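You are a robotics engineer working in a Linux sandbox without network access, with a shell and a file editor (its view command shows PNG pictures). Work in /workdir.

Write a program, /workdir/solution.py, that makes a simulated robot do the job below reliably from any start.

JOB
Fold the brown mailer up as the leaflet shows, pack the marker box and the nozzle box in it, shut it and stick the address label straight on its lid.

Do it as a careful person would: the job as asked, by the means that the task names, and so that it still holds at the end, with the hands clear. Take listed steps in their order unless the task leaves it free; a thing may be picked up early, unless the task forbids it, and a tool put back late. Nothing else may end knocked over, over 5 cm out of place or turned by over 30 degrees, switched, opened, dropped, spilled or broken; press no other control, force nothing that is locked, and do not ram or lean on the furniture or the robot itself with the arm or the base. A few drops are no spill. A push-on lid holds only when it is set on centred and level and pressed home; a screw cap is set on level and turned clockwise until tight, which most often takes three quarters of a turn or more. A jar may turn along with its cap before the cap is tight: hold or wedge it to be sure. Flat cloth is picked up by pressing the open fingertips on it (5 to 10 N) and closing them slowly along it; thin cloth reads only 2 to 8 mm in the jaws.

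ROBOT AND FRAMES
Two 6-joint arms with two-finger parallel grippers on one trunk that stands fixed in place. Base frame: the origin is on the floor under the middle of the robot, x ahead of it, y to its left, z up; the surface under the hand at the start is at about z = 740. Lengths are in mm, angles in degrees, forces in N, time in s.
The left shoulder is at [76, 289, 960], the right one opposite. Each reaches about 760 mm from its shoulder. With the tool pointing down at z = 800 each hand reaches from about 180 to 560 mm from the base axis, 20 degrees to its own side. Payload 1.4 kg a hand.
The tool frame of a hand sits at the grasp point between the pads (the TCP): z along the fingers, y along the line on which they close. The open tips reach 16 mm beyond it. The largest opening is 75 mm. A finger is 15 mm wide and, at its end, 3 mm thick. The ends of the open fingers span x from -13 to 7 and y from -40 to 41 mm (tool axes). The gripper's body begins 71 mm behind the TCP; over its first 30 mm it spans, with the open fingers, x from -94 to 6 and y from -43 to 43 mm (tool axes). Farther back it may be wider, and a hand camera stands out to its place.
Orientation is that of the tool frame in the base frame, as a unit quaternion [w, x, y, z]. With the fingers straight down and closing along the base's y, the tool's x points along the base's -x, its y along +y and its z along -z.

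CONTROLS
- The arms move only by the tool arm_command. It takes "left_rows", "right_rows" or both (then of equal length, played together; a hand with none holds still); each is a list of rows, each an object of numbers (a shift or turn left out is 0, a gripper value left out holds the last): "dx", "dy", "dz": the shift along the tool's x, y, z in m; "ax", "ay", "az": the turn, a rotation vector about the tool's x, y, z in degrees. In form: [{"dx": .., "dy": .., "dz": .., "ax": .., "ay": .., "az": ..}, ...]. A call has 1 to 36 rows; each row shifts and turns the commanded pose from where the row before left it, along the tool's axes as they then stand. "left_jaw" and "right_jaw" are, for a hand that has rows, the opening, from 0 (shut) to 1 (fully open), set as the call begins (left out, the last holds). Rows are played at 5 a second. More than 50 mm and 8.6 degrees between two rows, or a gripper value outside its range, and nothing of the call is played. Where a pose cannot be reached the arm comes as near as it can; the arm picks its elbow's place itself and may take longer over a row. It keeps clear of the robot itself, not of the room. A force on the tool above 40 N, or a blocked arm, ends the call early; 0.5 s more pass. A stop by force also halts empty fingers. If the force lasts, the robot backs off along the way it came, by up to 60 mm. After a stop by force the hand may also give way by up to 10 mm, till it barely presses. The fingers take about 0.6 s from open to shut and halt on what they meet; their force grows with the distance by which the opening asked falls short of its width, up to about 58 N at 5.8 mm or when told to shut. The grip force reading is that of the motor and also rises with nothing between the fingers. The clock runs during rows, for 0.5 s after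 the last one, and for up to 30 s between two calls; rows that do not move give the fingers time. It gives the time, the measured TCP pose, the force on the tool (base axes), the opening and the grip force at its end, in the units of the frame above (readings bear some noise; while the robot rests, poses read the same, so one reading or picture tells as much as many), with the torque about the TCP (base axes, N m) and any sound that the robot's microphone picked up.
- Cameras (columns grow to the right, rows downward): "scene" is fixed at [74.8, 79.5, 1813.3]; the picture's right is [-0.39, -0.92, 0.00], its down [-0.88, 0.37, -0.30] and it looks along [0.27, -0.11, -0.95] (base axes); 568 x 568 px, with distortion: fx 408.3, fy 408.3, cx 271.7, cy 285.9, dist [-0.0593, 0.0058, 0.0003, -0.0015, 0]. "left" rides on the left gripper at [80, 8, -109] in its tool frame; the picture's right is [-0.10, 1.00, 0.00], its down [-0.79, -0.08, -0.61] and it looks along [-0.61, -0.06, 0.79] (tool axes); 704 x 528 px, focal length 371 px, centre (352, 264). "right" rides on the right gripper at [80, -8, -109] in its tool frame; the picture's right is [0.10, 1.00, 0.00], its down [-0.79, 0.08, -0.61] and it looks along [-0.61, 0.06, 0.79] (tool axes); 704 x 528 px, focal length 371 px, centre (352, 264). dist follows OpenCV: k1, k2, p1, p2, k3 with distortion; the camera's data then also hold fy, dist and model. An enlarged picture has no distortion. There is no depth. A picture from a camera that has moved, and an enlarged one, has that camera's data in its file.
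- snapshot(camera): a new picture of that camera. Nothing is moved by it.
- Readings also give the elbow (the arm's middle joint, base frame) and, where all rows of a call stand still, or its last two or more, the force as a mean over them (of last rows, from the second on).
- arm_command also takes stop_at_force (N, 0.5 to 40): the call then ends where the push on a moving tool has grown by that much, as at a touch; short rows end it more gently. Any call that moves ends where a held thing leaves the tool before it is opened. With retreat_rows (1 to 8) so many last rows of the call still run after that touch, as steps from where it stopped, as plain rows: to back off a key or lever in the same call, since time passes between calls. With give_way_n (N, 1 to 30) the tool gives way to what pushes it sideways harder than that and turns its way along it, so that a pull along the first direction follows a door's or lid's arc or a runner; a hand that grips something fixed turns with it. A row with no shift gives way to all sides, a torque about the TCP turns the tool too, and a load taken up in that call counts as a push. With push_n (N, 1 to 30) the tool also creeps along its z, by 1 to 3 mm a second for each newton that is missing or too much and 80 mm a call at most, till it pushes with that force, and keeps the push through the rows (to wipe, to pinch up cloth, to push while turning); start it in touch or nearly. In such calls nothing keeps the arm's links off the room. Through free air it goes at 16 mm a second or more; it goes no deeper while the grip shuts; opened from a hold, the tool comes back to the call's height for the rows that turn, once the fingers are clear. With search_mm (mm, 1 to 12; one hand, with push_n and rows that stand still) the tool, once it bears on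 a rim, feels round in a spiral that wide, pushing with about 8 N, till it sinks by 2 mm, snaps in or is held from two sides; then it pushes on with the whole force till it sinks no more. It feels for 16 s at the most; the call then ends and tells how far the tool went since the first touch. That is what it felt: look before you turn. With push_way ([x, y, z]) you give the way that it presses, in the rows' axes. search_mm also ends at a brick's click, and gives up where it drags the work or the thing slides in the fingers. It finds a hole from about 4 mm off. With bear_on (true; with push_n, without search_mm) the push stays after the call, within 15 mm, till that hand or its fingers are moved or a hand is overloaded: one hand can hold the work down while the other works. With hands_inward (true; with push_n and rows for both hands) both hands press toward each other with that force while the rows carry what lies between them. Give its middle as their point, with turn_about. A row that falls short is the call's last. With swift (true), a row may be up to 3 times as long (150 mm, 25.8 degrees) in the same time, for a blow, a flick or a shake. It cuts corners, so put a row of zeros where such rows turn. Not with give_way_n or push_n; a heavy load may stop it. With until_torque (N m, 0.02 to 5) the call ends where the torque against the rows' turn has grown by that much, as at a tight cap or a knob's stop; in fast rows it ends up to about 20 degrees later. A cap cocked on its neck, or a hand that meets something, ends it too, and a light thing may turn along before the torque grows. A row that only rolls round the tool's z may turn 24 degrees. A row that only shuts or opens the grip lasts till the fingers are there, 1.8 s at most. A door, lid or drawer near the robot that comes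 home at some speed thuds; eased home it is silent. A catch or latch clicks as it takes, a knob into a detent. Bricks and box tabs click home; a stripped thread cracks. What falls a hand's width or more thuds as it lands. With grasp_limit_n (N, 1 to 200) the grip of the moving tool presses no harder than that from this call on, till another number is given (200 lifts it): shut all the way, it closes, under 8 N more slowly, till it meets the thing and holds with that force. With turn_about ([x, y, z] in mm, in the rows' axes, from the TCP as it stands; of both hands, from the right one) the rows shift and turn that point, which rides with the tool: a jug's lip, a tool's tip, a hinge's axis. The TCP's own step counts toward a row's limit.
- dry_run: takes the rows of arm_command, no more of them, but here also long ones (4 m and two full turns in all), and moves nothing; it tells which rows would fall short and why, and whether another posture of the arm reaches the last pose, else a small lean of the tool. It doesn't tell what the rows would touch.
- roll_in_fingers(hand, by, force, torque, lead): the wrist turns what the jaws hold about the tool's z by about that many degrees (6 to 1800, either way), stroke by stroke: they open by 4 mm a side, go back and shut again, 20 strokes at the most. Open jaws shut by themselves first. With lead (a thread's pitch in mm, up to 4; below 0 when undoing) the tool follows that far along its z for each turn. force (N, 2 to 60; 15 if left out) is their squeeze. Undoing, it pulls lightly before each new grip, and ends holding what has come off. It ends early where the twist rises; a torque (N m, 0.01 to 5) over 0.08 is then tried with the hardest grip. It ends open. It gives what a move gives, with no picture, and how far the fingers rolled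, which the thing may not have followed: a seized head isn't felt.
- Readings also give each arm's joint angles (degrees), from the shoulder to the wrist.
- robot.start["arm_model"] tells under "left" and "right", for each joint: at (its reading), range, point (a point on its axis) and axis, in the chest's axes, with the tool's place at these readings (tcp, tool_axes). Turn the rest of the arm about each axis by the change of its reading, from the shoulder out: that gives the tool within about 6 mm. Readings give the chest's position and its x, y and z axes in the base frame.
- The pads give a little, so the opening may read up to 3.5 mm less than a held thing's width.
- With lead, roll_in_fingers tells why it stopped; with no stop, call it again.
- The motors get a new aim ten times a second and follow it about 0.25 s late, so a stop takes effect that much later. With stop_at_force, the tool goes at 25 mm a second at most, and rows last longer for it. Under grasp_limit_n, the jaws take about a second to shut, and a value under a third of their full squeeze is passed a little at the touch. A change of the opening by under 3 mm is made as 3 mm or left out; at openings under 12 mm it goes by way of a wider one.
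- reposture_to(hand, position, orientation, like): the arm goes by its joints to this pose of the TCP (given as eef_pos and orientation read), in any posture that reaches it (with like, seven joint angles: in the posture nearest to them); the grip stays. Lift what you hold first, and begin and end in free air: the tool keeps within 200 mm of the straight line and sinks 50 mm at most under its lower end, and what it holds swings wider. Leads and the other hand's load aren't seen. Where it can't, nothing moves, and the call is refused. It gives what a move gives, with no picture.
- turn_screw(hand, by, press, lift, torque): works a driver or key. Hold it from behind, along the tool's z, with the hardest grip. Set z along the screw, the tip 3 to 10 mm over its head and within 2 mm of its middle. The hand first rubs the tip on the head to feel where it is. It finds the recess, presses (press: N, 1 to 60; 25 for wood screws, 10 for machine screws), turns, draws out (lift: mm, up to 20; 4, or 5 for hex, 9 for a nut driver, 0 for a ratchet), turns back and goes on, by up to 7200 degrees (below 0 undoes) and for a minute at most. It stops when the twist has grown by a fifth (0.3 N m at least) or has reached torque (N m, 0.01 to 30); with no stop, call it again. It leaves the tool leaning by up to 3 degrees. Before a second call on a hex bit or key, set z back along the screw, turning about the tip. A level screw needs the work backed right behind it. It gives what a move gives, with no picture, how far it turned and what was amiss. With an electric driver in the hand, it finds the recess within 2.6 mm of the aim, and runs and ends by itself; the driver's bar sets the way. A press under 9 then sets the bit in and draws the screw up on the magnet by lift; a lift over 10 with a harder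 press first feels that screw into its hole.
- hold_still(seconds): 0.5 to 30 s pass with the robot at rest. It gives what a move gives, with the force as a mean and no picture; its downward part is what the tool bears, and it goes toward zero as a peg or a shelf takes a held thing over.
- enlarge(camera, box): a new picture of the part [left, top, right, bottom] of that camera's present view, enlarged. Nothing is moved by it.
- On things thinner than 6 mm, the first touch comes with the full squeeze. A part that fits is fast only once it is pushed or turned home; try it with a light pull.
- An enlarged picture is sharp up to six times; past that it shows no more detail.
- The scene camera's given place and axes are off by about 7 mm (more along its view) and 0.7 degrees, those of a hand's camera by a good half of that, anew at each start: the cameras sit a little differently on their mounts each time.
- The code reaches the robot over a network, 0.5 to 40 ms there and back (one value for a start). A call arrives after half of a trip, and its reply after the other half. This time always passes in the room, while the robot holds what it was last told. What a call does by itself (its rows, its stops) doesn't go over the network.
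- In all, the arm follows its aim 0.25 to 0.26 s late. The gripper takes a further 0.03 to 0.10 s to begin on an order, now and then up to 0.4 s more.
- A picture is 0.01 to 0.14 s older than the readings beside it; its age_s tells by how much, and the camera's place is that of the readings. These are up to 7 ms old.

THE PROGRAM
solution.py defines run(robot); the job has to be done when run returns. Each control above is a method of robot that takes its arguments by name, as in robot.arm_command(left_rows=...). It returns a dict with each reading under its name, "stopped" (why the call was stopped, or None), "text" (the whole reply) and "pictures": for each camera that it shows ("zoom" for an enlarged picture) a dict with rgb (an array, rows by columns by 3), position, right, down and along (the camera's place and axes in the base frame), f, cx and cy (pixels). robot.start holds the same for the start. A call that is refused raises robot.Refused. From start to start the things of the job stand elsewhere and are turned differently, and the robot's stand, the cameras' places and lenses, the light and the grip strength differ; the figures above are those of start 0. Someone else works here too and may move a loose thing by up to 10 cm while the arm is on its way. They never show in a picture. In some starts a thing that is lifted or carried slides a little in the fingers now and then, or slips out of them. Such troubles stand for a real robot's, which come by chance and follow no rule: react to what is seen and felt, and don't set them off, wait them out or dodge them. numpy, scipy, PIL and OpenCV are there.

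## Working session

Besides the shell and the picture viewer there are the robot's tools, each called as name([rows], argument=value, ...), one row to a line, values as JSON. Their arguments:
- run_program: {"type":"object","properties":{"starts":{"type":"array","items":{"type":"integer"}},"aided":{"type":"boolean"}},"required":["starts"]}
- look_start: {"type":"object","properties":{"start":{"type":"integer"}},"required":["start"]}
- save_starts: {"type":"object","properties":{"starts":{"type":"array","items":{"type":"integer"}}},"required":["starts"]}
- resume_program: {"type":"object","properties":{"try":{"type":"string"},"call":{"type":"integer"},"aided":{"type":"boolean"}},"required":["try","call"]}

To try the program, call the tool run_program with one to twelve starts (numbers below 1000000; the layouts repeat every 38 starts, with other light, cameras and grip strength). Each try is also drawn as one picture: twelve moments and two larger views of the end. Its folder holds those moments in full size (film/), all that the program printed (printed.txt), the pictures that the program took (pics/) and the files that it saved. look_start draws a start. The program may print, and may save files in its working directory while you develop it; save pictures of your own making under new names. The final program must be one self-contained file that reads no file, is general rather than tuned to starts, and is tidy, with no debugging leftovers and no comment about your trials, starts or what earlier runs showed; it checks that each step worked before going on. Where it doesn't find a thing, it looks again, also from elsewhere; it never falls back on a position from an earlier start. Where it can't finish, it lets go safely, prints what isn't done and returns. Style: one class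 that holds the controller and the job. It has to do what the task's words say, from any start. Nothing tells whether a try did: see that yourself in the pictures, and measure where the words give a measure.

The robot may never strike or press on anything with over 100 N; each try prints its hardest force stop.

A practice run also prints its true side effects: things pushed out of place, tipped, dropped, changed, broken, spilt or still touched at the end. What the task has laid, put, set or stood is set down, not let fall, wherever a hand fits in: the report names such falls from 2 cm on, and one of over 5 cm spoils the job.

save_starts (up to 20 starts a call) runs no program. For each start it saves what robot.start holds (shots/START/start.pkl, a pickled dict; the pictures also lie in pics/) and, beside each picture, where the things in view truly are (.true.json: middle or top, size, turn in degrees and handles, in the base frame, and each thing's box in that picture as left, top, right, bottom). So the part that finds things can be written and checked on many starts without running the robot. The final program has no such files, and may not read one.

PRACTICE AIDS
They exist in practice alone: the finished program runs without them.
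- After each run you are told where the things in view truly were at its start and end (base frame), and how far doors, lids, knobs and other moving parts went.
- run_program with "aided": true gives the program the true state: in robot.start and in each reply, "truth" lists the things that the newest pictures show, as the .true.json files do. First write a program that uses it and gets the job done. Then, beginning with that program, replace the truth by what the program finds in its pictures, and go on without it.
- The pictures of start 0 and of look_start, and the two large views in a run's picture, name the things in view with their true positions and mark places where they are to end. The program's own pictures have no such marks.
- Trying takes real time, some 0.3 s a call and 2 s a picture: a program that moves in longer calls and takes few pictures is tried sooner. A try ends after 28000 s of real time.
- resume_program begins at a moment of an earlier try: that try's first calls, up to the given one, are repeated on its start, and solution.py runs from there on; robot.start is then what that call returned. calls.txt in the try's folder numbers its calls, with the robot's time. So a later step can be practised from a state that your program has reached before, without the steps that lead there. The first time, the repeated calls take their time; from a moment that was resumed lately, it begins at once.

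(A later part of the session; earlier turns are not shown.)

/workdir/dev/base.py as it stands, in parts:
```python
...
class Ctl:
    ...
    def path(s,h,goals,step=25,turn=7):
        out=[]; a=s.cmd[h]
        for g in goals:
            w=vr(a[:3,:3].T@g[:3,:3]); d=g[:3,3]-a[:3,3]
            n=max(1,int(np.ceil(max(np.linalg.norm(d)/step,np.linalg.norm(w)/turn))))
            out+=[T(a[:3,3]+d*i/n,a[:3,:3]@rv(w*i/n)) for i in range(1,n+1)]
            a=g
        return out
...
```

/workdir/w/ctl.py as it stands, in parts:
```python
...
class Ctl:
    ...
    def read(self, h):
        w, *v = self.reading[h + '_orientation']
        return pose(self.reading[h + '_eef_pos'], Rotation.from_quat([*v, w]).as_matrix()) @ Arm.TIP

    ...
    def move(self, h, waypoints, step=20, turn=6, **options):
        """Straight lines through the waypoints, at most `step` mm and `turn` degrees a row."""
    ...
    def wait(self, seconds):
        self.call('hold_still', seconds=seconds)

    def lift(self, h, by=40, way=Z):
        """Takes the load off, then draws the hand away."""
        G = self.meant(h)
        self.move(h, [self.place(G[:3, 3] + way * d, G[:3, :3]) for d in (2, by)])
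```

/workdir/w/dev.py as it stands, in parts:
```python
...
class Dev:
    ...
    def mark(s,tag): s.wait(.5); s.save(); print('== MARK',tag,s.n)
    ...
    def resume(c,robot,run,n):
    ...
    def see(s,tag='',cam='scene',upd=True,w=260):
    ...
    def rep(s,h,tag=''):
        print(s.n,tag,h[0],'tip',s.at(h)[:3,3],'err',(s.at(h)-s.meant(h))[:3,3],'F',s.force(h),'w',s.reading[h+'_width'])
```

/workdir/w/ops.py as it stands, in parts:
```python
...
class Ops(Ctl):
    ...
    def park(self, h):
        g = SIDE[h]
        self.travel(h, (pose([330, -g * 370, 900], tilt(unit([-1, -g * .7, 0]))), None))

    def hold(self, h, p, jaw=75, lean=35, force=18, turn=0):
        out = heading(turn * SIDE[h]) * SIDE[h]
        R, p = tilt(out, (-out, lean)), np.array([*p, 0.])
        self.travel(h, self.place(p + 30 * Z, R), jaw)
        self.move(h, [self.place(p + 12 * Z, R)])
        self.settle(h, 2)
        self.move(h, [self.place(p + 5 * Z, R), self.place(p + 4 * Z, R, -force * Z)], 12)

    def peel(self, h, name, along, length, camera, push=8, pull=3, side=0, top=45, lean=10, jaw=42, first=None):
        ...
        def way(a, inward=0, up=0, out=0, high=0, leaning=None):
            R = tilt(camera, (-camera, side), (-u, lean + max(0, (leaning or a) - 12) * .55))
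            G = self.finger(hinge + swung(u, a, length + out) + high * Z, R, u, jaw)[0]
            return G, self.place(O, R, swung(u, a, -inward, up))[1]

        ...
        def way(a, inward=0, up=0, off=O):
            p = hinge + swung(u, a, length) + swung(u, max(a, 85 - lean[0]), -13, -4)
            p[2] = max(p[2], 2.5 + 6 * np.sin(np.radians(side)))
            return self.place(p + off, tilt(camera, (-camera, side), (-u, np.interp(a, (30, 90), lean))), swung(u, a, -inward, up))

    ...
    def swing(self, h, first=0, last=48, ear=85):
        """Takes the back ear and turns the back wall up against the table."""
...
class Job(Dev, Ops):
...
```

```bash
cd /workdir; cat w/geo.py w/ctl.py
```

```text
import cv2
import numpy as np
from scipy.ndimage import map_coordinates
from scipy.spatial.transform import Rotation

X, Y, Z = np.eye(3)
O = np.zeros(3)
HANDS = ('left', 'right')
SIDE = {'left': -1, 'right': 1}
OTHER = {'left': 'right', 'right': 'left'}
TABLE = 740.
MID = 1.4                                        # half the card's thickness
STIFF = np.array([80, 80, 80, 10, 10, 10.])      # joint stiffness, N m / rad
DEAD = np.array([.24, .75, .55, .38, .38, .36])  # joint friction as a lag, degrees
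HOME = np.array([0, 30, 90, 40, 90, 0.])


def unit(v):
    v = np.asarray(v, float)
    return v / np.linalg.norm(v)


def cross_matrix(v):
    return np.array([[0, -v[2], v[1]], [v[2], 0, -v[0]], [-v[1], v[0], 0]])


def rot(v):
    """Rotation matrix of a rotation vector in degrees."""
    return cv2.Rodrigues(np.radians(np.asarray(v, float)))[0]


def rotvec(R):
    return np.degrees(Rotation.from_matrix(R).as_rotvec())


def pose(p, R=np.eye(3)):
    M = np.eye(4)
    M[:3, :3], M[:3, 3] = R, p
    return M


def inv(M):
    return pose(-M[:3, 3] @ M[:3, :3], M[:3, :3].T)


def put(M, P):
    """Points P of the frame M, in that frame's parent."""
    return np.asarray(P, float) @ M[:3, :3].T + M[:3, 3]


def between(A, B, t):
    return pose(A[:3, 3] + (B[:3, 3] - A[:3, 3]) * t, A[:3, :3] @ rot(t * rotvec(A[:3, :3].T @ B[:3, :3])))


def gap(A, B):
    return np.linalg.norm(A[:3, 3] - B[:3, 3]), np.linalg.norm(rotvec(A[:3, :3].T @ B[:3, :3]))


def frame(z, x):
    z = unit(z)
    x = unit(x - z * (x @ z))
    return np.c_[x, np.cross(z, x), z]


def tilt(camera, *leans):
    """Fingers down with the camera toward `camera`, then swung (toward, degrees) by each lean in turn."""
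    R = frame(-Z, camera)
    for toward, degrees in leans:
        R = rot(unit(np.cross(-Z, toward)) * degrees) @ R
    return R


def heading(degrees):
    return rot(Z * degrees) @ X


def swung(u, angle, along, inward=0.):
    """A vector in a flap that points along u when flat and is raised by `angle`."""
    c, s = np.cos(np.radians(angle)), np.sin(np.radians(angle))
    return along * (u * c + Z * s) + inward * (Z * c - u * s)


def box_gap(centres, radii, box):
    """Least distance from spheres (last axis) to a box given as (pose, half sizes)."""
    M, half = box
    d = np.abs((centres - M[:3, 3]) @ M[:3, :3]) - half
    return (np.linalg.norm(np.maximum(d, 0), axis=-1) + np.minimum(d.max(-1), 0) - radii).min(-1)


class Arm:
    """Kinematics of one arm. Its tool frame lies at the fingertips."""
    TIP = pose([0, 0, 16.])

    def __init__(self, model, chest):
        used = [0, 1, 3, 4, 5, 6]
        self.zero = np.array(model['at'])[used]
        self.range = np.array(model['range'])[used]
        self.points = put(chest, np.array(model['point'])[used])
        self.axes = np.array([chest[:3, :3] @ unit(model['axis'][i]) for i in used])
        U, _, V = np.linalg.svd(np.array(model['tool_axes']).T)
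        self.tool = chest @ pose(model['tcp'], U @ V) @ self.TIP
        self.twists = np.zeros((6, 4, 4))
        for W, p, a in zip(self.twists, self.points, self.axes):
            W[:3, :3], W[:3, 3] = cross_matrix(a), np.cross(p, a)

    def chain(self, q):
        """Tool pose, and a point and the direction of each joint's axis; q may hold many postures."""
        a = np.radians(q - self.zero)[..., None, None]
        M = np.eye(4) + np.sin(a) * self.twists + (1 - np.cos(a)) * (self.twists @ self.twists)
        for i in range(1, 6):
            M[..., i, :, :] = M[..., i - 1, :, :] @ M[..., i, :, :]
        R = M[..., :3, :3]
        return M[..., 5, :, :] @ self.tool, (R @ self.points[..., None])[..., 0] + M[..., :3, 3], (R @ self.axes[..., None])[..., 0]

    def fk(self, q):
        return self.chain(q)[0]

    def ik(self, G, q, margin=4):
        """The posture nearest to q for the tool pose G, and how far it falls short."""
        weight = np.array([1, 1, 1, 3, 3, 3.])
        for _ in range(50):
            M, P, A = self.chain(q)
            e = np.r_[G[:3, 3] - M[:3, 3], rotvec(G[:3, :3] @ M[:3, :3].T)] * weight
            if np.abs(e).max() < .03:
                break
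            J = np.r_[np.radians(np.cross(A, M[:3, 3] - P)).T, A.T] * weight[:, None]
            step = np.linalg.solve(J.T @ J + .1 * np.eye(6), J.T @ e)
            last, q = q, np.clip(q + step * min(1, 20 / np.abs(step).max()), self.range[:, 0] + margin, self.range[:, 1] - margin)
            if np.abs(q - last).max() < 1e-3:
                break
        return q, np.linalg.norm(e)

    def yielding(self, q, load):
        """How far the soft joints give way under a force and moment (N, N mm) at the fingertips."""
        M, P, A = self.chain(q)
        return np.degrees((np.cross(A, M[:3, 3] - P) @ load[:3] + A @ load[3:]) / 1000 / STIFF)

    def spheres(self, q, jaw):
        """Centres and radii of spheres that fill the hand, the wrist and the forearm."""
        M, P, A = self.chain(q)
        wide = max(33, jaw / 2 + 17)
        hand = [(x, y, -92, 16) for x in (-78, -44, -10) for y in (-wide, 0, wide)]
        hand += [(-44, 0, -130, 33), (-44, 0, -170, 35), (85, 0, -133, 22), (45, 0, -115, 12)]
        hand += [(x, g * (jaw / 2 + y), z, r) for g in (-1, 1) for x, y, z, r in
                 ((0, 1, -6, 6), (-6, 2, -20, 9), (-2, 4, -38, 8), (-23, 4, -38, 8), (-5, 9, -58, 11), (-26, 9, -58, 11), (-45, 9, -58, 11), (-70, 12, -70, 13))]
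        hand = np.array(hand, float)
        wrist, elbow = P[..., 3:4, :], P[..., 2:3, :]
        motor = A[..., 4:5, :] * np.sign(self.axes[4] @ (self.points[4] - self.points[5]))
        centres = [hand[:, :3] @ np.swapaxes(M[..., :3, :3], -1, -2) + M[..., None, :3, 3],
                   P[..., 4:5, :] + motor * np.array([[12], [40]]),
                   wrist + (elbow - wrist) * np.linspace(0, 1, 5)[:, None]]
        return np.concatenate(centres, -2), np.r_[hand[:, 3], 36, 36, 45, 40, 40, 45, 50]


class Panel:
    """A panel of the mailer's blank: X runs to the right, Y toward the lid, from the middle of the bottom."""

    def __init__(self, parent, hinge, out, outline):
        self.parent, self.out = parent, out
        self.hinge = out * hinge + MID * Z
        self.outline = np.array([(x, y, MID) for x, y in outline], float)
        low, high = self.outline.min(0), self.outline.max(0)
        self.box = pose((low + high) / 2), (high - low) / 2 + MID * Z


def blank():
    def whole(half):
        return half + [(-x, y) for x, y in half[::-1]]

    panels = {'bottom': Panel(None, 0, X, whole([(93.2, -56.4), (93.2, 56.4)])),
              'front wall': Panel('bottom', 56.4, -Y, whole([(3, -111), (9, -115), (12, -121.2), (89.9, -121.2), (89.9, -56.4)])),
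              'back wall': Panel('bottom', 56.4, Y, whole([(89.9, 56.4), (89.9, 121.5)])),
              'lid': Panel('back wall', 121.5, Y, whole([(82.3, 121.5), (82.3, 231)])),
              'tuck flap': Panel('lid', 231, Y, whole([(77.5, 231), (77.5, 272), (75.5, 280), (72, 285), (65, 290), (57, 291)]))}
    ear = [(89.9, 59.5), (138, 59.5), (142, 64), (142, 103), (117, 117.5), (89.9, 119)]
    sides = {'front ear': ('front wall', 89.9, [(x, -y) for x, y in ear]),
             'back ear': ('back wall', 89.9, ear),
             'outer wall': ('bottom', 93.2, [(93.2, -57.3), (158.3, -57.3), (158.3, 57.3), (93.2, 57.3)]),
             'wall top': ('outer wall', 158.3, [(158.3, -54), (165.1, -53.7), (165.1, 53.7), (158.3, 54)]),
             'inner wall': ('wall top', 165.1, [(165.1, -53.7), (228, -51), (228, -42), (230.7, -38), (230.7, -21), (228, -17), (228, 17),
                                                (230.7, 21), (230.7, 38), (228, 42), (228, 51), (165.1, 53.7)]),
             'lid wing': ('lid', 82.3, [(82.3, 125), (96, 128), (108, 135), (120, 146), (129, 157), (138, 171), (138, 205), (82.3, 225.5)])}
    for side, g in SIDE.items():
        for name, (parent, hinge, outline) in sides.items():
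            parent = f'{side} {parent}' if parent in sides else parent
            panels[f'{side} {name}'] = Panel(parent, hinge, g * X, [(g * x, y) for x, y in outline])
    return panels


PANELS = blank()
PLATFORM = pose([0, 0, 875]), np.array([160, 440, 19])


def folded(M, angles):
    """The frame of each panel, for a mailer at M with these hinge angles."""
    frames = {None: M}
    for name, panel in PANELS.items():
        R = rot(np.cross(panel.out, Z) * angles.get(name, 0))
        frames[name] = frames[panel.parent] @ pose(panel.hinge - R @ panel.hinge, R)
    del frames[None]
    return frames
from geo import *


class Trouble(Exception):
    """A step went wrong in a way that calls for a new look."""


class Ctl:
    def __init__(self, robot):
        self.robot, self.reading = robot, robot.start
        chest = pose(self.reading['chest position'], np.array(self.reading['chest axes']).T)
        self.arm = {h: Arm(self.reading['arm_model'][h], chest) for h in HANDS}
        self.offset = {h: np.zeros(6) for h in HANDS}
        self.shift = {h: np.zeros(3) for h in HANDS}
        self.jaw = {h: 75. for h in HANDS}
        self.aim, self.sent, self.goal, self.way, self.load = {}, {}, {}, {}, {}
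        self.M, self.angles, self.things = np.eye(4), {}, {}
        self.random = np.random.default_rng(0)
        for h in HANDS:
            self.anchor(h)

    # ---- readings

    def call(self, name, **arguments):
        reply = getattr(self.robot, name)(**arguments)
        if 'left_eef_pos' in reply:
            self.reading = reply
        return reply

    def read(self, h):
        w, *v = self.reading[h + '_orientation']
        return pose(self.reading[h + '_eef_pos'], Rotation.from_quat([*v, w]).as_matrix()) @ Arm.TIP

    def joints(self, h):
        return self.arm[h].ik(self.read(h), np.delete(self.reading[h + '_joint angles'], 2), -5)[0]

    def tool(self, h, q=None):
        """Where the fingertips truly are at these joint readings (the present ones if left out)."""
        return pose(self.shift[h]) @ self.arm[h].fk((self.joints(h) if q is None else q) + self.offset[h])

    def meant(self, h):
        """The pose that the hand was last sent to, in the mailer's frame."""
        return inv(self.M) @ self.tool(h, self.goal[h])

    def at(self, h):
        return inv(self.M) @ self.tool(h)

    def force(self, h):
        return self.M[:3, :3].T @ self.reading[h + '_contact_force']

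    def anchor(self, h):
        self.aim[h], self.sent[h] = self.read(h), self.joints(h)
        self.goal[h], self.way[h], self.load[h] = self.sent[h].copy(), np.zeros(6), np.zeros(6)

    # ---- planning

    def solve(self, h, G, q=None):
        """Joint readings that put the fingertips at G, or None."""
        for seed in (self.goal[h], HOME) if q is None else (q,):
            q, short = self.arm[h].ik(pose(-self.shift[h]) @ G, seed + self.offset[h])
            if short < 3:
                return q - self.offset[h]
        return None

    def spheres(self, h, q, jaw):
        centres, radii = self.arm[h].spheres(q + self.offset[h], jaw)
        return centres + self.shift[h], radii

    def clearance(self, h, q, jaw, other=None, touching=()):
        """Free room round the arm in each posture; `touching` names what it may come close to."""
        centres, radii = self.spheres(h, q, jaw)
        g = OTHER[h]
        others, sizes = self.spheres(g, *(other or (self.goal[g], self.jaw[g])))
        room = (np.linalg.norm(centres[..., None, :] - others, axis=-1) - sizes - radii[:, None]).min((-1, -2))
        boxes = {'platform': PLATFORM, 'table': (pose([0, 0, TABLE - 500]), np.array([2000, 2000, 500])), **self.things}
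        if 'mailer' not in touching:
            boxes.update({n: (F @ PANELS[n].box[0], PANELS[n].box[1]) for n, F in folded(self.M, self.angles).items()})
        for name, box in boxes.items():
            if name not in touching:
                room = np.minimum(room, box_gap(centres, radii, box))
        return room

    def route(self, h, end, jaw):
        """Postures from the present one to `end` that keep clear of everything known."""
        start = self.goal[h]
        need = min(20, *(self.clearance(h, np.array([start, end]), jaw) - 2))
        t = np.linspace(0, 1, 31)
        bumps = np.sin(np.pi * t[:, None] * [1, 2, 3])
        line = start + t[:, None] * (end - start)
        wanted = np.minimum(20, need + 150 * np.minimum(t, 1 - t))
        low, high = self.arm[h].range.T + np.array([[3], [-3]]) - self.offset[h]
        best = np.zeros((3, 6))
        for attempt in range(40):
            tries = best + self.random.normal(size=(24, 3, 6)) * np.array([[12], [7], [4]]) * self.random.random((24, 1, 1))
            tries[0] = best
            paths = np.clip(line + bumps @ tries, np.minimum(low, line), np.maximum(high, line))
            lack = np.maximum(wanted - self.clearance(h, paths, jaw), 0)
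            pick = np.argmin(lack.sum(1) + lack.max(1) + .02 * np.abs(tries).sum((1, 2)))
            best = tries[pick]
            if lack[pick].max() < (1 if attempt < 25 else 8):
                return paths[pick]
        raise Trouble(f'no clear way for the {h} hand')

    # ---- moving

    def place(self, p, R, force=O, moment=O):
        """A waypoint given in the mailer's frame: fingertip pose, and the force and moment to exert there."""
        return self.M @ pose(p, R), np.r_[self.M[:3, :3] @ force, self.M[:3, :3] @ moment]

    def play(self, h, postures, **options):
        arm, rows = self.arm[h], []
        for q in postures:
            A, B = self.aim[h], arm.fk(q)
            far, turn = gap(A @ inv(Arm.TIP), B @ inv(Arm.TIP))
            n = int(max(far / 44, turn / 8)) + 1
            for i in range(1, n + 1):
                G = between(A, B, i / n)
                D = Arm.TIP @ inv(self.aim[h]) @ G @ inv(Arm.TIP)
                rows.append(dict(zip(('dx', 'dy', 'dz', 'ax', 'ay', 'az'), map(float, [*D[:3, 3] / 1000, *rotvec(D[:3, :3])]))))
                self.aim[h] = G
            self.sent[h] = q
        for i in range(0, len(rows), 36):
            reply = self.call('arm_command', **{h + '_rows': rows[i:i + 36], h + '_jaw': self.jaw[h] / 75}, **options)
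            if reply['stopped'] or 'out of reach' in reply['text']:
                for g in HANDS if reply['stopped'] else (h,):
                    self.anchor(g)
                raise Trouble(f"the {h} arm was stopped: {reply['stopped'] or 'out of reach'}")

    def follow(self, h, path, **options):
        """Plays (posture, load) pairs, leading each joint by what the load and its friction hold back."""
        arm, postures = self.arm[h], []
        last = self.goal[h] + arm.yielding(self.goal[h], self.load[h])
        for q, load in path:
            lead = q + arm.yielding(q, load)
            self.way[h] = np.clip(self.way[h] + (lead - last) / .1, -1, 1)
            postures.append(lead + DEAD * self.way[h])
            last, self.goal[h], self.load[h] = lead, q, load
        self.play(h, postures, **options)

    def move(self, h, waypoints, step=20, turn=6, **options):
        """Straight lines through the waypoints, at most `step` mm and `turn` degrees a row."""
        q, load, path = self.goal[h], self.load[h], []
        A = self.tool(h, q)
        for B, wanted in waypoints:
            far, angle = gap(A, B)
            change = np.linalg.norm((wanted - load) * [1, 1, 1, .01, .01, .01])
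            n = int(max(far / step, angle / turn, change / step * 5) - .01) + 1
            for i in range(1, n + 1):
                q = self.solve(h, between(A, B, i / n), q)
                if q is None:
                    raise Trouble(f'the {h} hand cannot reach {B[:3, 3].round()}')
                path.append((q, load + (wanted - load) * i / n))
            A, load = B, wanted
        self.follow(h, path, **options)

    def travel(self, h, waypoint, jaw=None):
        """Goes to a pose through free air, round whatever is in the way."""
        end = self.solve(h, waypoint[0])
        if end is None:
            raise Trouble(f'the {h} hand cannot reach {waypoint[0][:3, 3].round()}')
        jaw = self.jaw[h] if jaw is None else jaw
        path = self.route(h, end, max(jaw, self.jaw[h]))
        run = np.r_[0, np.cumsum(np.abs(np.diff(path, axis=0) * [1.5, 1.3, 1.3, 1, 1, .8]).max(1))] + np.linspace(0, 1e-6, len(path))
        marks = np.linspace(0, run[-1], int(run[-1] / 6) + 2)[1:]
        self.jaw[h] = jaw
        self.follow(h, [(q, np.zeros(6)) for q in np.array([np.interp(marks, run, joint) for joint in path.T]).T])

    def grip(self, h, jaw, limit=200):
        self.jaw[h] = jaw
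        self.play(h, [self.sent[h]] * 4, grasp_limit_n=limit)
        return self.reading[h + '_width']

    def settle(self, h, within=1.):
        """Nudges the joints past their friction till the fingertips are where they were sent."""
        for _ in range(4):
            q = self.joints(h)
            if gap(self.tool(h, q), self.tool(h, self.goal[h]))[0] < within:
                return
            error = self.goal[h] - q
            moving = np.abs(error) > .04
            taut = (self.sent[h] - q) * np.sign(error) > .7 * DEAD
            self.way[h] = np.where(moving, np.sign(error), self.way[h])
            self.play(h, [np.where(moving, np.where(taut, self.sent[h] + error, self.goal[h] + .8 * DEAD * np.sign(error)), self.sent[h])])

    def wait(self, seconds):
        self.call('hold_still', seconds=seconds)

    def lift(self, h, by=40, way=Z):
        """Takes the load off, then draws the hand away."""
        G = self.meant(h)
        self.move(h, [self.place(G[:3, 3] + way * d, G[:3, :3]) for d in (2, by)])
```

```bash
cd /workdir; cat w/ops.py w/dev.py; cat stub.py 2>/dev/null || cat w/stub.py
```

```text
from ctl import *
from dev import Dev


class Ops(Ctl):
    def finger(self, p, R, toward, jaw, force=O):
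        """A waypoint that puts the pad of the finger on the side `toward` at p."""
        back = -np.sign(R[:, 1] @ toward) * R[:, 1] * jaw / 2
        return self.place(p + back, R, force, np.cross(-back, force))

    def park(self, h):
        g = SIDE[h]
        self.travel(h, (pose([330, -g * 370, 900], tilt(unit([-1, -g * .7, 0]))), None))

    def hold(self, h, p, jaw=75, lean=35, force=18, turn=0):
        out = heading(turn * SIDE[h]) * SIDE[h]
        R, p = tilt(out, (-out, lean)), np.array([*p, 0.])
        self.travel(h, self.place(p + 30 * Z, R), jaw)
        self.move(h, [self.place(p + 12 * Z, R)])
        self.settle(h, 2)
        self.move(h, [self.place(p + 5 * Z, R), self.place(p + 4 * Z, R, -force * Z)], 12)

    def peel(self, h, name, along, length, camera, push=8, pull=3, side=0, top=45, lean=10, jaw=42, first=None):
        u = PANELS[name].out
        hinge = PANELS[name].hinge * [1, 1, 0] + along + (6 * np.sin(np.radians(side)) - 1) * Z

        def way(a, inward=0, up=0, out=0, high=0, leaning=None):
            R = tilt(camera, (-camera, side), (-u, lean + max(0, (leaning or a) - 12) * .55))
            G = self.finger(hinge + swung(u, a, length + out) + high * Z, R, u, jaw)[0]
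            return G, self.place(O, R, swung(u, a, -inward, up))[1]

        self.travel(h, way(0, out=8, high=30), jaw)
        first and first()
        self.move(h, [way(0, out=5, high=7)], 6)
        self.settle(h)
        self.move(h, [way(0, 0, -1.5, 4), way(0, 0, -3, 4)], 3)
        self.move(h, [way(0, 4, -3), way(0, push, -3)], 5)
        self.move(h, [way(a, push * (1 - max(0, a - 20) / 80), pull * min(1, (a + 2) / 14))
                      for a in (0, 1, 2, 4, 7, 10, 14, 18, 24, 30, top)], 3)
        self.wait(4)
        self.move(h, [way(top * .7, 4, 1, leaning=top), way(top * .45, leaning=top), way(top * .45, out=15, leaning=top),
                      way(top * .45, out=15, high=35, leaning=top)], 8)

    def fold(self, h, name, along, length, camera, side=0, force=3, lean=(20, 30), top=145, first=None):
        u, rest = PANELS[name].out, self.angles.get(name, 15)
        hinge = PANELS[name].hinge + along

        def way(a, inward=0, up=0, off=O):
            p = hinge + swung(u, a, length) + swung(u, max(a, 85 - lean[0]), -13, -4)
            p[2] = max(p[2], 2.5 + 6 * np.sin(np.radians(side)))
            return self.place(p + off, tilt(camera, (-camera, side), (-u, np.interp(a, (30, 90), lean))), swung(u, a, -inward, up))

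        self.travel(h, way(rest, off=28 * u + 30 * Z), 0)
        first and first()
        self.move(h, [way(rest, off=12 * u)], 8)
        self.settle(h, 1.5)
        self.move(h, [way(rest), way(rest, 3)] + [way(a, np.interp(a, (20, 60), (force, 0)), .8 * force)
                                                  for a in np.arange(rest + 4, max(60, rest + 5), 8)], 5)
        for a in np.linspace(72, top, 6):
            self.move(h, [way(a, 0, force)], 6)
            force = np.clip(force + .15 * (self.meant(h) - self.at(h))[:3, 3] @ swung(u, a, 0, 1), 1, 12)
        self.wait(8)
        self.move(h, [way(top - 75 * t, 0, force * (1 - t)) for t in (.2, .4, .6, .8, 1)] + [way(top - 75, off=8 * u + 40 * Z)], 10)

    def twist(self, h, side, skew=20):
        g, wall = SIDE[side], self.angles['front wall']

        def way(ear, wall=86, high=0, skew=0):
            up = swung(-Y, wall, 1)
            p = np.array([g * 89.9, -56.4, MID]) + up * (38 + high) + rot(up * g * ear) @ X * g * 28
            return self.place(p, frame(-up, rot(up * g * (ear + skew)) @ X * -g))

        self.travel(h, way(0, wall, 50, skew), 32)
        self.move(h, [way(0, wall, 0, skew)], 10)
        self.settle(h, 1.5)
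        self.grip(h, 0, 25)
        self.move(h, [way(a) for a in range(skew, 151, 10)], turn=5)
        self.wait(8)
        self.move(h, [way(a) for a in (135, 120, 105, 90, 85)])
        self.grip(h, 25)
        self.move(h, [way(85, high=55)])

    def swing(self, h, first=0, last=48, ear=85):
        """Takes the back ear and turns the back wall up against the table."""
        side = h
        g, rest = SIDE[side], self.angles.get('back wall', 0)
        slant = first - rest
        top = min(91, last - slant)

        def way(b, press=0, high=0, e=self.angles[side + ' back ear']):
            F = folded(np.eye(4), {'back wall': b, side + ' back ear': e})[side + ' back ear']
            z = F[:3, :3] @ heading(-slant * g) * -g
            x = F[:3, :3] @ rot(Z * -slant * g) @ -Y
            p = put(F, [g * (89.9 + 22), 56.4 + 26, MID]) - z * high
            return self.place(p, frame(z, x), -press * Z, X * press * (113 + p[1] - 56.4))

        self.travel(h, way(rest, high=55), 26)
        self.move(h, [way(rest)], 10)
        self.settle(h, 1.5)
        self.grip(h, 0)
        self.move(h, [way(b, min(3, .2 * (b - rest)) if rest < 5 else 2 * (b - rest) / (top - rest)) for b in np.linspace(rest, top, 10)[1:]], turn=3)
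        self.rep(h, 'swung'); self.see('top %d' % top, upd=False)
        if top > 89:
            self.move(h, [way(top, 5)])
            return True
        self.wait(8)
        end = max(rest, .65 * (top - 13))
        self.move(h, [way(b, 2 * (b - end) / (top - end)) for b in np.linspace(top, end, 5)[1:]], turn=4)
        self.grip(h, 26)
        self.move(h, [way(end, high=55)])

    def roll(self, h, side, y=3, side_lean=28, jaw=50):
        u, rest = SIDE[side] * X, self.angles[side + ' outer wall']
        hinge = 93.2 * u + y * Y + MID * Z

        def way(p, lean, force=O, jaw=jaw):
            return self.finger(p, tilt(-Y, (Y, side_lean), (-u, lean)), -u, jaw, force)

        def rising(a, off=O, force=1):
            p = hinge + swung(u, a, 135) + swung(u, max(a, 65), -np.interp(a, (50, 90), (16, 28)), -6) + off
            return way(p, 20, swung(u, a, 0, force))

        self.travel(h, rising(rest, 30 * u + 30 * Z, 0), jaw)
        self.move(h, [rising(rest, 14 * u, 0)], 8)
        self.settle(h, 2)
        self.move(h, [rising(rest, force=0)] + [rising(a) for a in np.linspace(rest + 3, 90, 8)], 10)
        self.rep(h, 'up'); self.see('up', upd=False)
        top = hinge + 65 * Z - 3 * u
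        for A in ((105, 120), (135, 150), (165, 180)):
            self.move(h, [way(top + swung(u, a, 42, -4), 20, swung(u, a, 0, 3)) for a in A], 5)
            self.rep(h, 'over'); self.see('over', upd=False)
        for z, lean in ((50, 12), (36, 6), (26, 3)):
            self.move(h, [way(hinge - 47 * u + z * Z, lean, -3 * Z)], 5)
            self.rep(h, 'down'); self.see('down', upd=False)
        for width in (38, 26, 16, 0):
            self.jaw[h] = width
            self.move(h, [way(hinge - (max(width, 10) - 2) * u + 26 * Z, 3, O, max(width, 10))] * 2, 4, grasp_limit_n=200)
            self.rep(h, 'squeeze'); self.see('squeeze', upd=False)


class Job(Dev, Ops):
    pass
import os, pickle, sys
from geo import *
np.set_printoptions(precision=1,suppress=True,linewidth=170)
def newarm(a):
    m={k:list(np.insert(v,2,v[0],axis=0)) for k,v in (('at',a.at),('range',a.rng),('point',a.pt),('axis',a.ax))}
    m['tcp']=a.tool[:3,3]; m['tool_axes']=a.tool[:3,:3].T; return Arm(m,np.eye(4))
class Dev:
    n=0
    def call(s,name,**k):
        r=super().call(name,**k); s.n+=1
        extra=[l for l in r.get('text','').split('\n') if not l.startswith(('time','left_','right_','chest','left joints','right joints','stops so far'))]
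        if extra and name=='arm_command': print('  >>',s.n,' | '.join(extra)[:300])
        return r
    def save(s):
        os.makedirs('st',exist_ok=True); pickle.dump({k:v for k,v in s.__dict__.items() if k not in('robot','reading')},open(f'st/{s.n}.pkl','wb'))
    def mark(s,tag): s.wait(.5); s.save(); print('== MARK',tag,s.n)
    @classmethod
    def resume(c,robot,run,n):
        sys.path.append('/workdir/dev'); d=pickle.load(open(f'/workdir/runs/{run}/st/{n}.pkl','rb')); s=c.__new__(c)
        if 'qg' in d:
            d=dict(n=d['n'],arm={h:newarm(a) for h,a in d['arm'].items()},offset=d['off'],shift=d['fix'],aim={h:a@Arm.TIP for h,a in d['aim'].items()},sent=d['qa'],goal=d['qg'],way=d['way'],load=d['load'],M=d['M'],sc=d['sc'],
                   angles={k:t['now'] for k,t in d['truth'].items() if 'now' in t},jaw={'left':75.,'right':25.},random=np.random.default_rng(0),
                   things={'feeder':(pose([504,-383,777],rot(Z*-95)),np.array([60,59,38])),'leaflet':(pose([705,330,873]),np.array([97,210,133])),'board':(pose([440,350,754],rot(Z*32)),np.array([85,100,14]))})
        s.__dict__=d; s.robot=robot; s.reading=robot.start
        if hasattr(robot,'sync'): robot.sync(s)
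        return s
    def see(s,tag='',cam='scene',upd=True,w=260):
        if cam=='scene':
            sc=s.sc; C=pose(sc['position'],np.c_[sc['right'],sc['down'],sc['along']]); Q=put(inv(C),put(s.M,[0,20,30])); u=Q[:2]/Q[2]*sc['f']+[sc['cx'],sc['cy']]; w=sc['f']*w/Q[2]
            r=s.call('enlarge',camera='scene',box=[float(np.clip(v,0,567)) for v in(*(u-w),*(u+w))])
        else: r=s.call('snapshot',camera=cam)
        s.truth={t['name'].replace('brown mailer ',''):t for t in r.get('truth',[])}
        new={n:t['now'] for n,t in s.truth.items() if 'now' in t}; ch={n:a for n,a in new.items() if abs(a-s.angles.get(n,0))>1.5}; s.angles.update(new)
        m=s.truth.get('brown mailer')
        if s.truth: print(s.n,tag,' '.join('%s=%d'%(''.join(w[0] for w in n.split()),a) for n,a in sorted(ch.items())),'| M',m and (put(inv(s.M),m['centre']).round(),m['yaw'],m['tilt']))
        if m and upd: s.M=pose([*m['centre'][:2],740],rot(Z*m['yaw']))
    def rep(s,h,tag=''):
        print(s.n,tag,h[0],'tip',s.at(h)[:3,3],'err',(s.at(h)-s.meant(h))[:3,3],'F',s.force(h),'w',s.reading[h+'_width'])
import sys,runpy,time; sys.path.insert(0,'/workdir/w')
from dev import *
from ctl import *
class Stub:
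    class Refused(Exception): pass
    def __init__(s,k):
        s.start=pickle.load(open(f'/workdir/shots/{k}/start.pkl','rb')); s.r=dict(s.start); s.job=None; s.quiet=False; s.low={}
        c=Ctl(s); s.A=c.arm; s.P=dict(c.aim); s.q=dict(c.goal)
    def sync(s,j):
        s.job=j; s.P=dict(j.aim); s.q=dict(j.goal); s.report(); j.reading=s.r
    def report(s):
        s.r=dict(s.r); s.r['text']='time'
        for h in HANDS:
            F=s.A[h].fk(s.q[h])@inv(Arm.TIP); s.r[h+'_eef_pos']=F[:3,3]; s.r[h+'_orientation']=np.roll(Rotation.from_matrix(F[:3,:3]).as_quat(),1); s.r[h+'_joint angles']=np.insert(s.q[h],2,0)
        return s.r
    def arm_command(s,**k):
        j=s.job
        for h in HANDS:
            if h+'_jaw' in k: s.r[h+'_width']=max(2.3,75*k[h+'_jaw'])
            for w in k.get(h+'_rows',[]):
                assert np.linalg.norm([w['dx'],w['dy'],w['dz']])<=.05 and np.linalg.norm([w['ax'],w['ay'],w['az']])<=8.6
            if h+'_rows' in k: s.q[h]=j.goal[h]
        return s.report()
    def hold_still(s,**k): return s.r
    def snapshot(s,camera): return dict(pictures={camera:s.start['pictures'][camera]},truth=[])
    def enlarge(s,camera,box): return dict(pictures={'zoom':s.start['pictures'][camera]},truth=[])
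def watch():
    old=Ctl.follow
    def follow(j,h,path,**k):
        q=np.array([p[0] for p in path]); C,R=j.spheres(h,q,j.jaw[h]); g=OTHER[h]; D,S=j.spheres(g,j.goal[g],j.jaw[g])
        low={'arms':(np.linalg.norm(C[...,None,:]-D,axis=-1)-S-R[:,None]).min(),'plat':box_gap(C,R,PLATFORM).min(),'table':(C[...,2]-R-740)[:,:13].min()+5}
        low.update({n:box_gap(C,R,b).min() for n,b in j.things.items()})
        low.update({n:box_gap(C[:,:13],R[:13],(F@PANELS[n].box[0],PANELS[n].box[1])).min()+5 for n,F in folded(j.M,j.angles).items()})
        low={n:round(v) for n,v in low.items() if v<12}
        if low: print('  ',j.n+1,h,sys._getframe(2).f_code.co_name,sys._getframe(2).f_lineno,low)
        return old(j,h,path,**k)
    Ctl.follow=follow
if __name__=='__main__':
    os.makedirs('/tmp/stub',exist_ok=True); os.chdir('/tmp/stub'); r=Stub(int(sys.argv[1])); watch(); Dev.rep=lambda *a,**k:None; t=time.time()
    runpy.run_path('/workdir/solution.py')['run'](r); print('end %.1fs'%(time.time()-t))
```

resume_program(try="036_start35", call=189, aided=true)

```text
start 35: the program crashed; ended at 306 s after 0 calls; force stops 0; side effects: parcel is still touched; picture: runs/037_start35/film.png
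truly, at the start (base frame, mm): brown mailer middle [408.0, -31.0, 741.0], turned -90.0 degrees; marker box middle [412.0, 330.0, 758.0], turned 32.0 degrees; brown mailer inside top [412.0, -31.0, 743.0], turned -90.0 degrees; nozzle box middle [483.0, 375.0, 758.0], turned 32.0 degrees; address label middle [463.0, -379.0, 815.0], turned -95.0 degrees; brown mailer right front ear middle [321.0, -147.0, 741.0], turned to -0.0 degrees (shut 90.0, open 0.0); brown mailer front wall middle [319.0, -32.0, 741.0], turned to 0.0 degrees (shut 90.0, open 0.0); brown mailer right outer wall middle [408.0, -157.0, 741.0], turned to -0.0 degrees (shut 90.0, open 0.0); brown mailer right wall top middle [409.0, -193.0, 741.0], turned to 0.0 degrees (shut 90.0, open 0.0); brown mailer right inner wall middle [409.0, -228.0, 741.0], turned to 0.0 degrees (shut 90.0, open 0.0); brown mailer left front ear middle [320.0, 83.0, 741.0], turned to -0.0 degrees (shut 90.0, open 0.0); brown mailer left wall top middle [407.0, 131.0, 741.0], turned to 0.0 degrees (shut 90.0, open 0.0); brown mailer left inner wall middle [407.0, 166.0, 741.0], turned to 0.0 degrees (shut 90.0, open 0.0); brown mailer left outer wall middle [407.0, 95.0, 741.0], turned to -0.0 degrees (shut 90.0, open 0.0); brown mailer right back ear middle [496.0, -146.0, 741.0], turned to 0.0 degrees (shut 90.0, open 0.0); brown mailer back wall middle [497.0, -31.0, 741.0], turned to -0.0 degrees (shut 90.0, open 0.0)
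truly, at the end (base frame, mm): brown mailer middle [386.0, -27.0, 741.0], turned -89.0 degrees; marker box middle [412.0, 330.0, 758.0], turned 32.0 degrees; brown mailer inside top [390.0, -27.0, 743.0], turned -89.0 degrees; nozzle box middle [483.0, 375.0, 758.0], turned 32.0 degrees; address label middle [463.0, -379.0, 815.0], turned -95.0 degrees; brown mailer left outer wall middle [384.0, 99.0, 742.0], turned to 0.1 degrees (shut 90.0, open 0.0); brown mailer left front ear middle [323.0, 87.0, 772.0], turned to -0.8 degrees (shut 90.0, open 0.0); brown mailer right front ear middle [352.0, -119.0, 776.0], turned to 85.8 degrees (shut 90.0, open 0.0); brown mailer left wall top middle [383.0, 135.0, 742.0], turned to -0.0 degrees (shut 90.0, open 0.0); brown mailer front wall middle [325.0, -28.0, 773.0], turned to 82.6 degrees (shut 90.0, open 0.0); brown mailer left back ear middle [472.0, 90.0, 742.0], turned to 0.1 degrees (shut 90.0, open 0.0); brown mailer back wall middle [475.0, -25.0, 741.0], turned to 0.0 degrees (shut 90.0, open 0.0); brown mailer left inner wall middle [383.0, 170.0, 742.0], turned to -0.0 degrees (shut 90.0, open 0.0); brown mailer right outer wall middle [388.0, -153.0, 742.0], turned to 0.0 degrees (shut 90.0, open 0.0); brown mailer right wall top middle [389.0, -188.0, 742.0], turned to -0.0 degrees (shut 90.0, open 0.0); brown mailer right back ear middle [475.0, -117.0, 767.0], turned to 85.8 degrees (shut 90.0, open 0.0)
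truly, parts that move: brown mailer right front ear turns from 90 (shut) to 0 (open) degrees: -0 at the start, -0.8 to 149.8 on the way, 85.8 at the end; brown mailer front wall turns from 90 (shut) to 0 (open) degrees: 0 at the start, 0 to 85.8 on the way, 82.6 at the end; brown mailer right outer wall turns from 90 (shut) to 0 (open) degrees: -0 at the start, -0 to -0 on the way, 0 at the end; brown mailer right wall top turns from 90 (shut) to 0 (open) degrees: 0 at the start, 0 to 0 on the way, -0 at the end; brown mailer right inner wall turns from 90 (shut) to 0 (open) degrees: 0 at the start, 0 to 0 on the way, -0 at the end; brown mailer left front ear turns from 90 (shut) to 0 (open) degrees: -0 at the start, -0.8 to -0 on the way, -0.8 at the end; brown mailer left wall top turns from 90 (shut) to 0 (open) degrees: 0 at the start, 0 to 0 on the way, -0 at the end; brown mailer left inner wall turns from 90 (shut) to 0 (open) degrees: 0 at the start, 0 to 0 on the way, -0 at the end
Traceback (most recent call last):
  File "solution.py", line 4, in run
    s=Job.resume(robot,'036_start35',189)
  File "/workdir/w/dev.py", line 25, in resume
    if hasattr(robot,'sync'): robot.sync(s)
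                              ~~~~~~~~~~^^^
TypeError: Robot.__getattr__.<locals>.call() takes 0 positional arguments but 1 was given
```

```bash
cd /workdir; sed -i "s/if hasattr(robot,'sync'): robot.sync(s)/if type(robot).__name__=='Stub': robot.sync(s)/" w/dev.py; grep -n Stub w/dev.py
```

```text
25:        if type(robot).__name__=='Stub': robot.sync(s)
```

resume_program(try="036_start35", call=189, aided=true)

```text
start 35: the program ran to its end; ended at 539 s after 117 calls; force stops 0; side effects: none; picture: runs/038_start35/film.png
truly, at the start (base frame, mm): brown mailer middle [408.0, -31.0, 741.0], turned -90.0 degrees; marker box middle [412.0, 330.0, 758.0], turned 32.0 degrees; brown mailer inside top [412.0, -31.0, 743.0], turned -90.0 degrees; nozzle box middle [483.0, 375.0, 758.0], turned 32.0 degrees; address label middle [463.0, -379.0, 815.0], turned -95.0 degrees; brown mailer right front ear middle [321.0, -147.0, 741.0], turned to -0.0 degrees (shut 90.0, open 0.0); brown mailer front wall middle [319.0, -32.0, 741.0], turned to 0.0 degrees (shut 90.0, open 0.0); brown mailer right outer wall middle [408.0, -157.0, 741.0], turned to -0.0 degrees (shut 90.0, open 0.0); brown mailer right wall top middle [409.0, -193.0, 741.0], turned to 0.0 degrees (shut 90.0, open 0.0); brown mailer right inner wall middle [409.0, -228.0, 741.0], turned to 0.0 degrees (shut 90.0, open 0.0); brown mailer left front ear middle [320.0, 83.0, 741.0], turned to -0.0 degrees (shut 90.0, open 0.0); brown mailer left wall top middle [407.0, 131.0, 741.0], turned to 0.0 degrees (shut 90.0, open 0.0); brown mailer left inner wall middle [407.0, 166.0, 741.0], turned to 0.0 degrees (shut 90.0, open 0.0); brown mailer left outer wall middle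 [407.0, 95.0, 741.0], turned to -0.0 degrees (shut 90.0, open 0.0); brown mailer right back ear middle [496.0, -146.0, 741.0], turned to 0.0 degrees (shut 90.0, open 0.0); brown mailer back wall middle [497.0, -31.0, 741.0], turned to -0.0 degrees (shut 90.0, open 0.0)
truly, at the end (base frame, mm): brown mailer middle [384.0, -29.0, 764.0], turned -84.0 degrees; marker box middle [412.0, 330.0, 758.0], turned 32.0 degrees; brown mailer inside top [388.0, -28.0, 764.0], turned -84.0 degrees; nozzle box middle [483.0, 375.0, 758.0], turned 32.0 degrees; address label middle [463.0, -379.0, 815.0], turned -95.0 degrees; brown mailer right front ear middle [374.0, -122.0, 809.0], turned to 85.7 degrees (shut 90.0, open 0.0); brown mailer right back ear middle [477.0, -111.0, 767.0], turned to 85.9 degrees (shut 90.0, open 0.0); brown mailer right outer wall middle [398.0, -154.0, 764.0], turned to 0.1 degrees (shut 90.0, open 0.0); brown mailer right wall top middle [402.0, -190.0, 764.0], turned to -0.7 degrees (shut 90.0, open 0.0); brown mailer front wall middle [340.0, -34.0, 817.0], turned to 82.3 degrees (shut 90.0, open 0.0); brown mailer right inner wall middle [405.0, -225.0, 764.0], turned to 0.6 degrees (shut 90.0, open 0.0); brown mailer back wall middle [468.0, -20.0, 742.0], turned to 22.4 degrees (shut 90.0, open 0.0); brown mailer right lid wing middle [567.0, -116.0, 742.0], turned to 0.3 degrees (shut 90.0, open 0.0); brown mailer lid middle [555.0, -10.0, 742.0], turned to 0.4 degrees (shut 90.0, open 0.0); brown mailer left front ear middle [354.0, 60.0, 809.0], turned to 86.0 degrees (shut 90.0, open 0.0); brown mailer left back ear middle [457.0, 72.0, 767.0], turned to 83.9 degrees (shut 90.0, open 0.0)
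truly, parts that move: brown mailer right front ear turns from 90 (shut) to 0 (open) degrees: -0 at the start, -0 to 85.8 on the way, 85.7 at the end; brown mailer front wall turns from 90 (shut) to 0 (open) degrees: 0 at the start, 0 to 86.4 on the way, 82.3 at the end; brown mailer right outer wall turns from 90 (shut) to 0 (open) degrees: -0 at the start, -0.4 to 0.3 on the way, 0.1 at the end; brown mailer right wall top turns from 90 (shut) to 0 (open) degrees: 0 at the start, -0.7 to 0 on the way, -0.7 at the end; brown mailer right inner wall turns from 90 (shut) to 0 (open) degrees: 0 at the start, 0 to 0.9 on the way, 0.6 at the end; brown mailer left front ear turns from 90 (shut) to 0 (open) degrees: -0 at the start, -0.8 to 149.5 on the way, 86 at the end; brown mailer left wall top turns from 90 (shut) to 0 (open) degrees: 0 at the start, -0.1 to 0.1 on the way, 0.1 at the end; brown mailer left inner wall turns from 90 (shut) to 0 (open) degrees: 0 at the start, 0 to 0.3 on the way, 0.3 at the end
197   | M (array([0., 0., 2.]), -89.0, 0)
209  lfe=86 | M (array([0., 0., 2.]), -89.0, 0)
== MARK twisted 210
217   | M (array([0., 0., 1.]), -89.0, 0)
229  lbe=15 | M (array([0., 1., 1.]), -89.0, 0)
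243  lbe=84 | M (array([0., 0., 1.]), -89.0, 0)
== MARK ears 244
251   | M (array([0., 0., 1.]), -89.0, 0)
262   | M (array([0., 0., 1.]), -89.0, 0)
== MARK left wall 263
273 swung r tip [92.3 53.7 34.4] err [ 0.8 -3.8 -1. ] F [-0.4  1.7  1.9] w 2.1
274 top 48 bw=47 | M (array([ 1., -0.,  2.]), -89.0, 0)
279 swung  | M (array([ 0.,  2., 24.]), -88.0, 23)
285 swung r tip [89.4 43.9 38.8] err [-2.1 -0.6  5.6] F [ 0.4 -1.9  7.3] w 2.1
286 top 70 bw=47 rbe=87 | M (array([ 2., -7.,  1.]), -85.0, 0)
291 swung bw=22 rbe=85 | M (array([ 1., -3., 24.]), -86.0, 23)
299 swung r tip [90.7 40.9 33.1] err [-0.8 -3.6 -0.2] F [-0.4  1.   4.2] w 2.1
300 top 70 bw=47 rbe=87 | M (array([ 3., -6.,  1.]), -83.0, 0)
305 swung bw=22 rbe=85 | M (array([ 1., -2., 24.]), -84.0, 23)
== MARK back wall 306
```

```bash
cd /workdir; ls runs/038_start35 runs/038_start35/pics runs/038_start35/film; cat dev/mont.py
```

```text
runs/038_start35:
calls.txt
film
film.png
pics
printed.txt
solution.py
st

runs/038_start35/film:
00_305s.png
01_324s.png
02_345s.png
03_364s.png
04_384s.png
05_410s.png
06_410s.png
07_439s.png
08_463s.png
09_488s.png
10_515s.png
11_539s.png

runs/038_start35/pics:
241_zoom.json
241_zoom.png
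255_zoom.json
255_zoom.png
263_zoom.json
263_zoom.png
277_zoom.json
277_zoom.png
292_zoom.json
292_zoom.png
300_zoom.json
300_zoom.png
312_zoom.json
312_zoom.png
325_zoom.json
325_zoom.png
330_zoom.json
330_zoom.png
338_zoom.json
338_zoom.png
343_zoom.json
343_zoom.png
353_zoom.json
353_zoom.png
358_zoom.json
358_zoom.png
import sys
from PIL import Image, ImageDraw
import os
def mont(files,cols=3,scale=1.0,out='/tmp/m.png',crop=None):
    ims=[Image.open(f).convert('RGB') for f in files]
    if crop: ims=[i.crop(crop) for i in ims]
    ims=[i.resize((int(i.width*scale),int(i.height*scale)),Image.LANCZOS) for i in ims]
    w=max(i.width for i in ims);h=max(i.height for i in ims)
    W=Image.new('RGB',(w*min(cols,len(ims)),h*((len(ims)+cols-1)//cols)))
    for k,i in enumerate(ims):
        ImageDraw.Draw(i).text((3,3),os.path.basename(files[k])[:-4],fill=(255,255,0))
        W.paste(i,((k%cols)*w,(k//cols)*h))
    W.save(out)
if __name__=='__main__':
    mont(sys.argv[3:],int(sys.argv[1]),float(sys.argv[2]))
```

View /workdir/runs/038_start35/film.png

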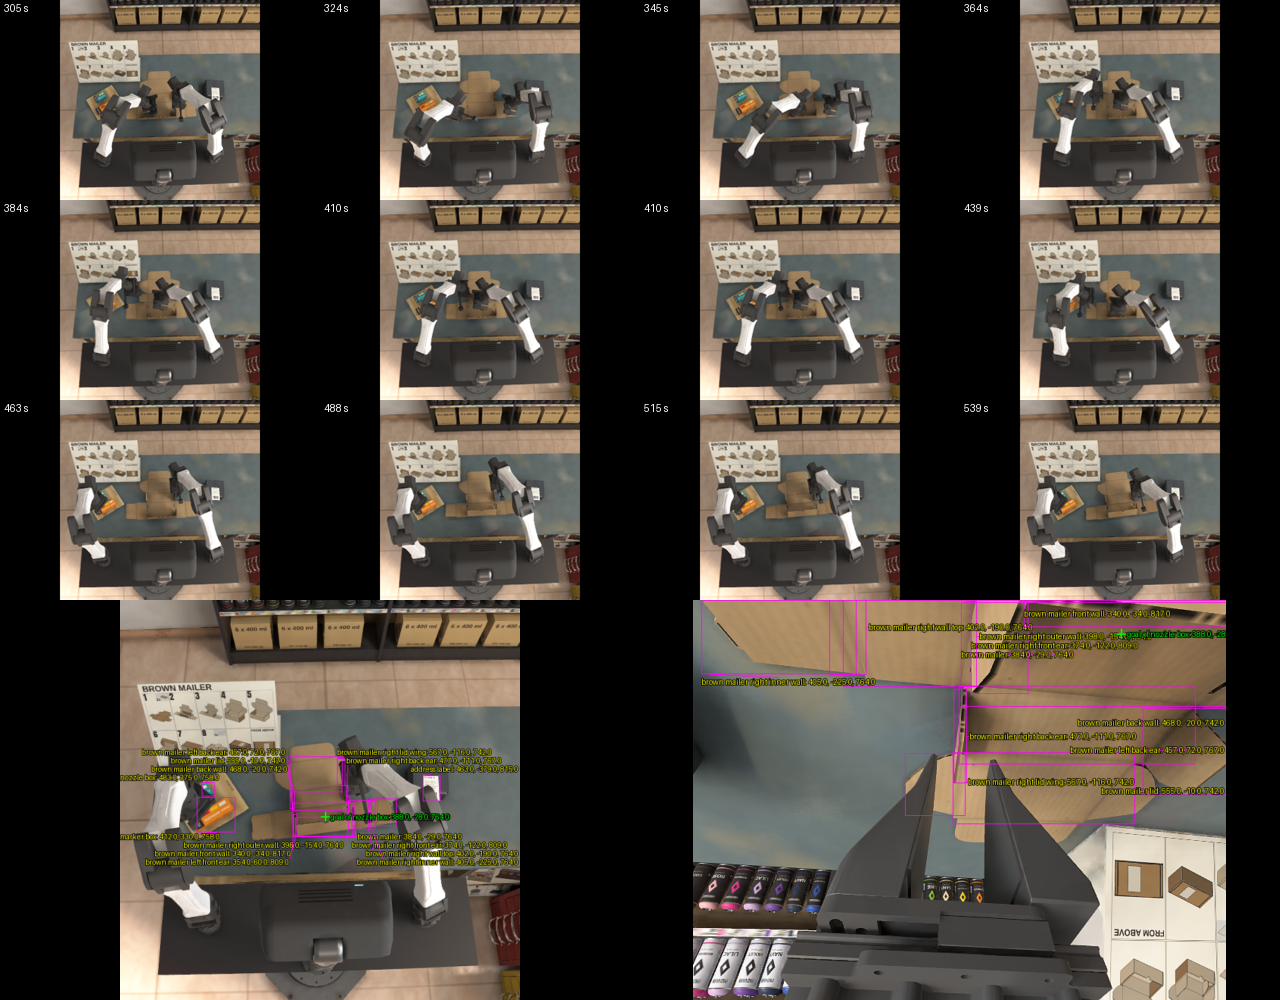

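```bash
cd /workdir
python - <<'E'
import re
s=open('/workdir/w/ops.py').read()
s=s.replace("""        self.move(h, [way(0, 0, -1.5, 4), way(0, 0, -3, 4)], 3)
        self.move(h, [way(0, 4, -3), way(0, push, -3)], 5)
""","""        self.move(h, [way(0, 0, -1.5, 4), way(0, 0, -3, 4)], 3)
        self.rep(h, 'landed'); self.see('', h, False)
        self.move(h, [way(0, 4, -3), way(0, push, -3)], 5)
        self.rep(h, 'pushed'); self.see('', h, False)
""").replace("""30, top)], 3)
        self.wait(4)""","""30, top)], 3)
        self.rep(h, 'peeled')
        self.wait(4)""")
open('/workdir/w/ops.py','w').write(s)
E
cat > solution.py <<'E'
import sys; sys.path.insert(0,'/workdir/w')
from ops import *
def run(robot):
    s=Job.resume(robot,'038_start35',244)
    s.lift('right'); s.hold('right',(-20,5),lean=25,force=18,jaw=60); s.see()
    s.peel('left','left outer wall',O,134.8,-Y,push=6.5,pull=1.3,side=0,lean=10,jaw=42,top=48); s.see(); s.mark('left wall')
    s.lift('right'); s.park('right'); s.hold('left',(-30,-10),lean=30,force=15,jaw=50); s.see()
    for b in (23,41,41):
        if s.swing('right'): break
        s.angles['back wall']=b; s.see('swung')
    s.lift('left'); s.see()
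    s.mark('back wall')
E
python w/stub.py 35
```

```text
   252 left peel 36 {'board': 9}
   254 left peel 38 {'board': 9}
   256 left peel 40 {'board': 11}
== MARK left wall 261
   271 right swing 104 {'front wall': 10, 'right front ear': 9}
   281 right swing 104 {'front wall': 9, 'right front ear': 10}
   291 right swing 104 {'front wall': 12}
== MARK back wall 300
end 1.4s
```

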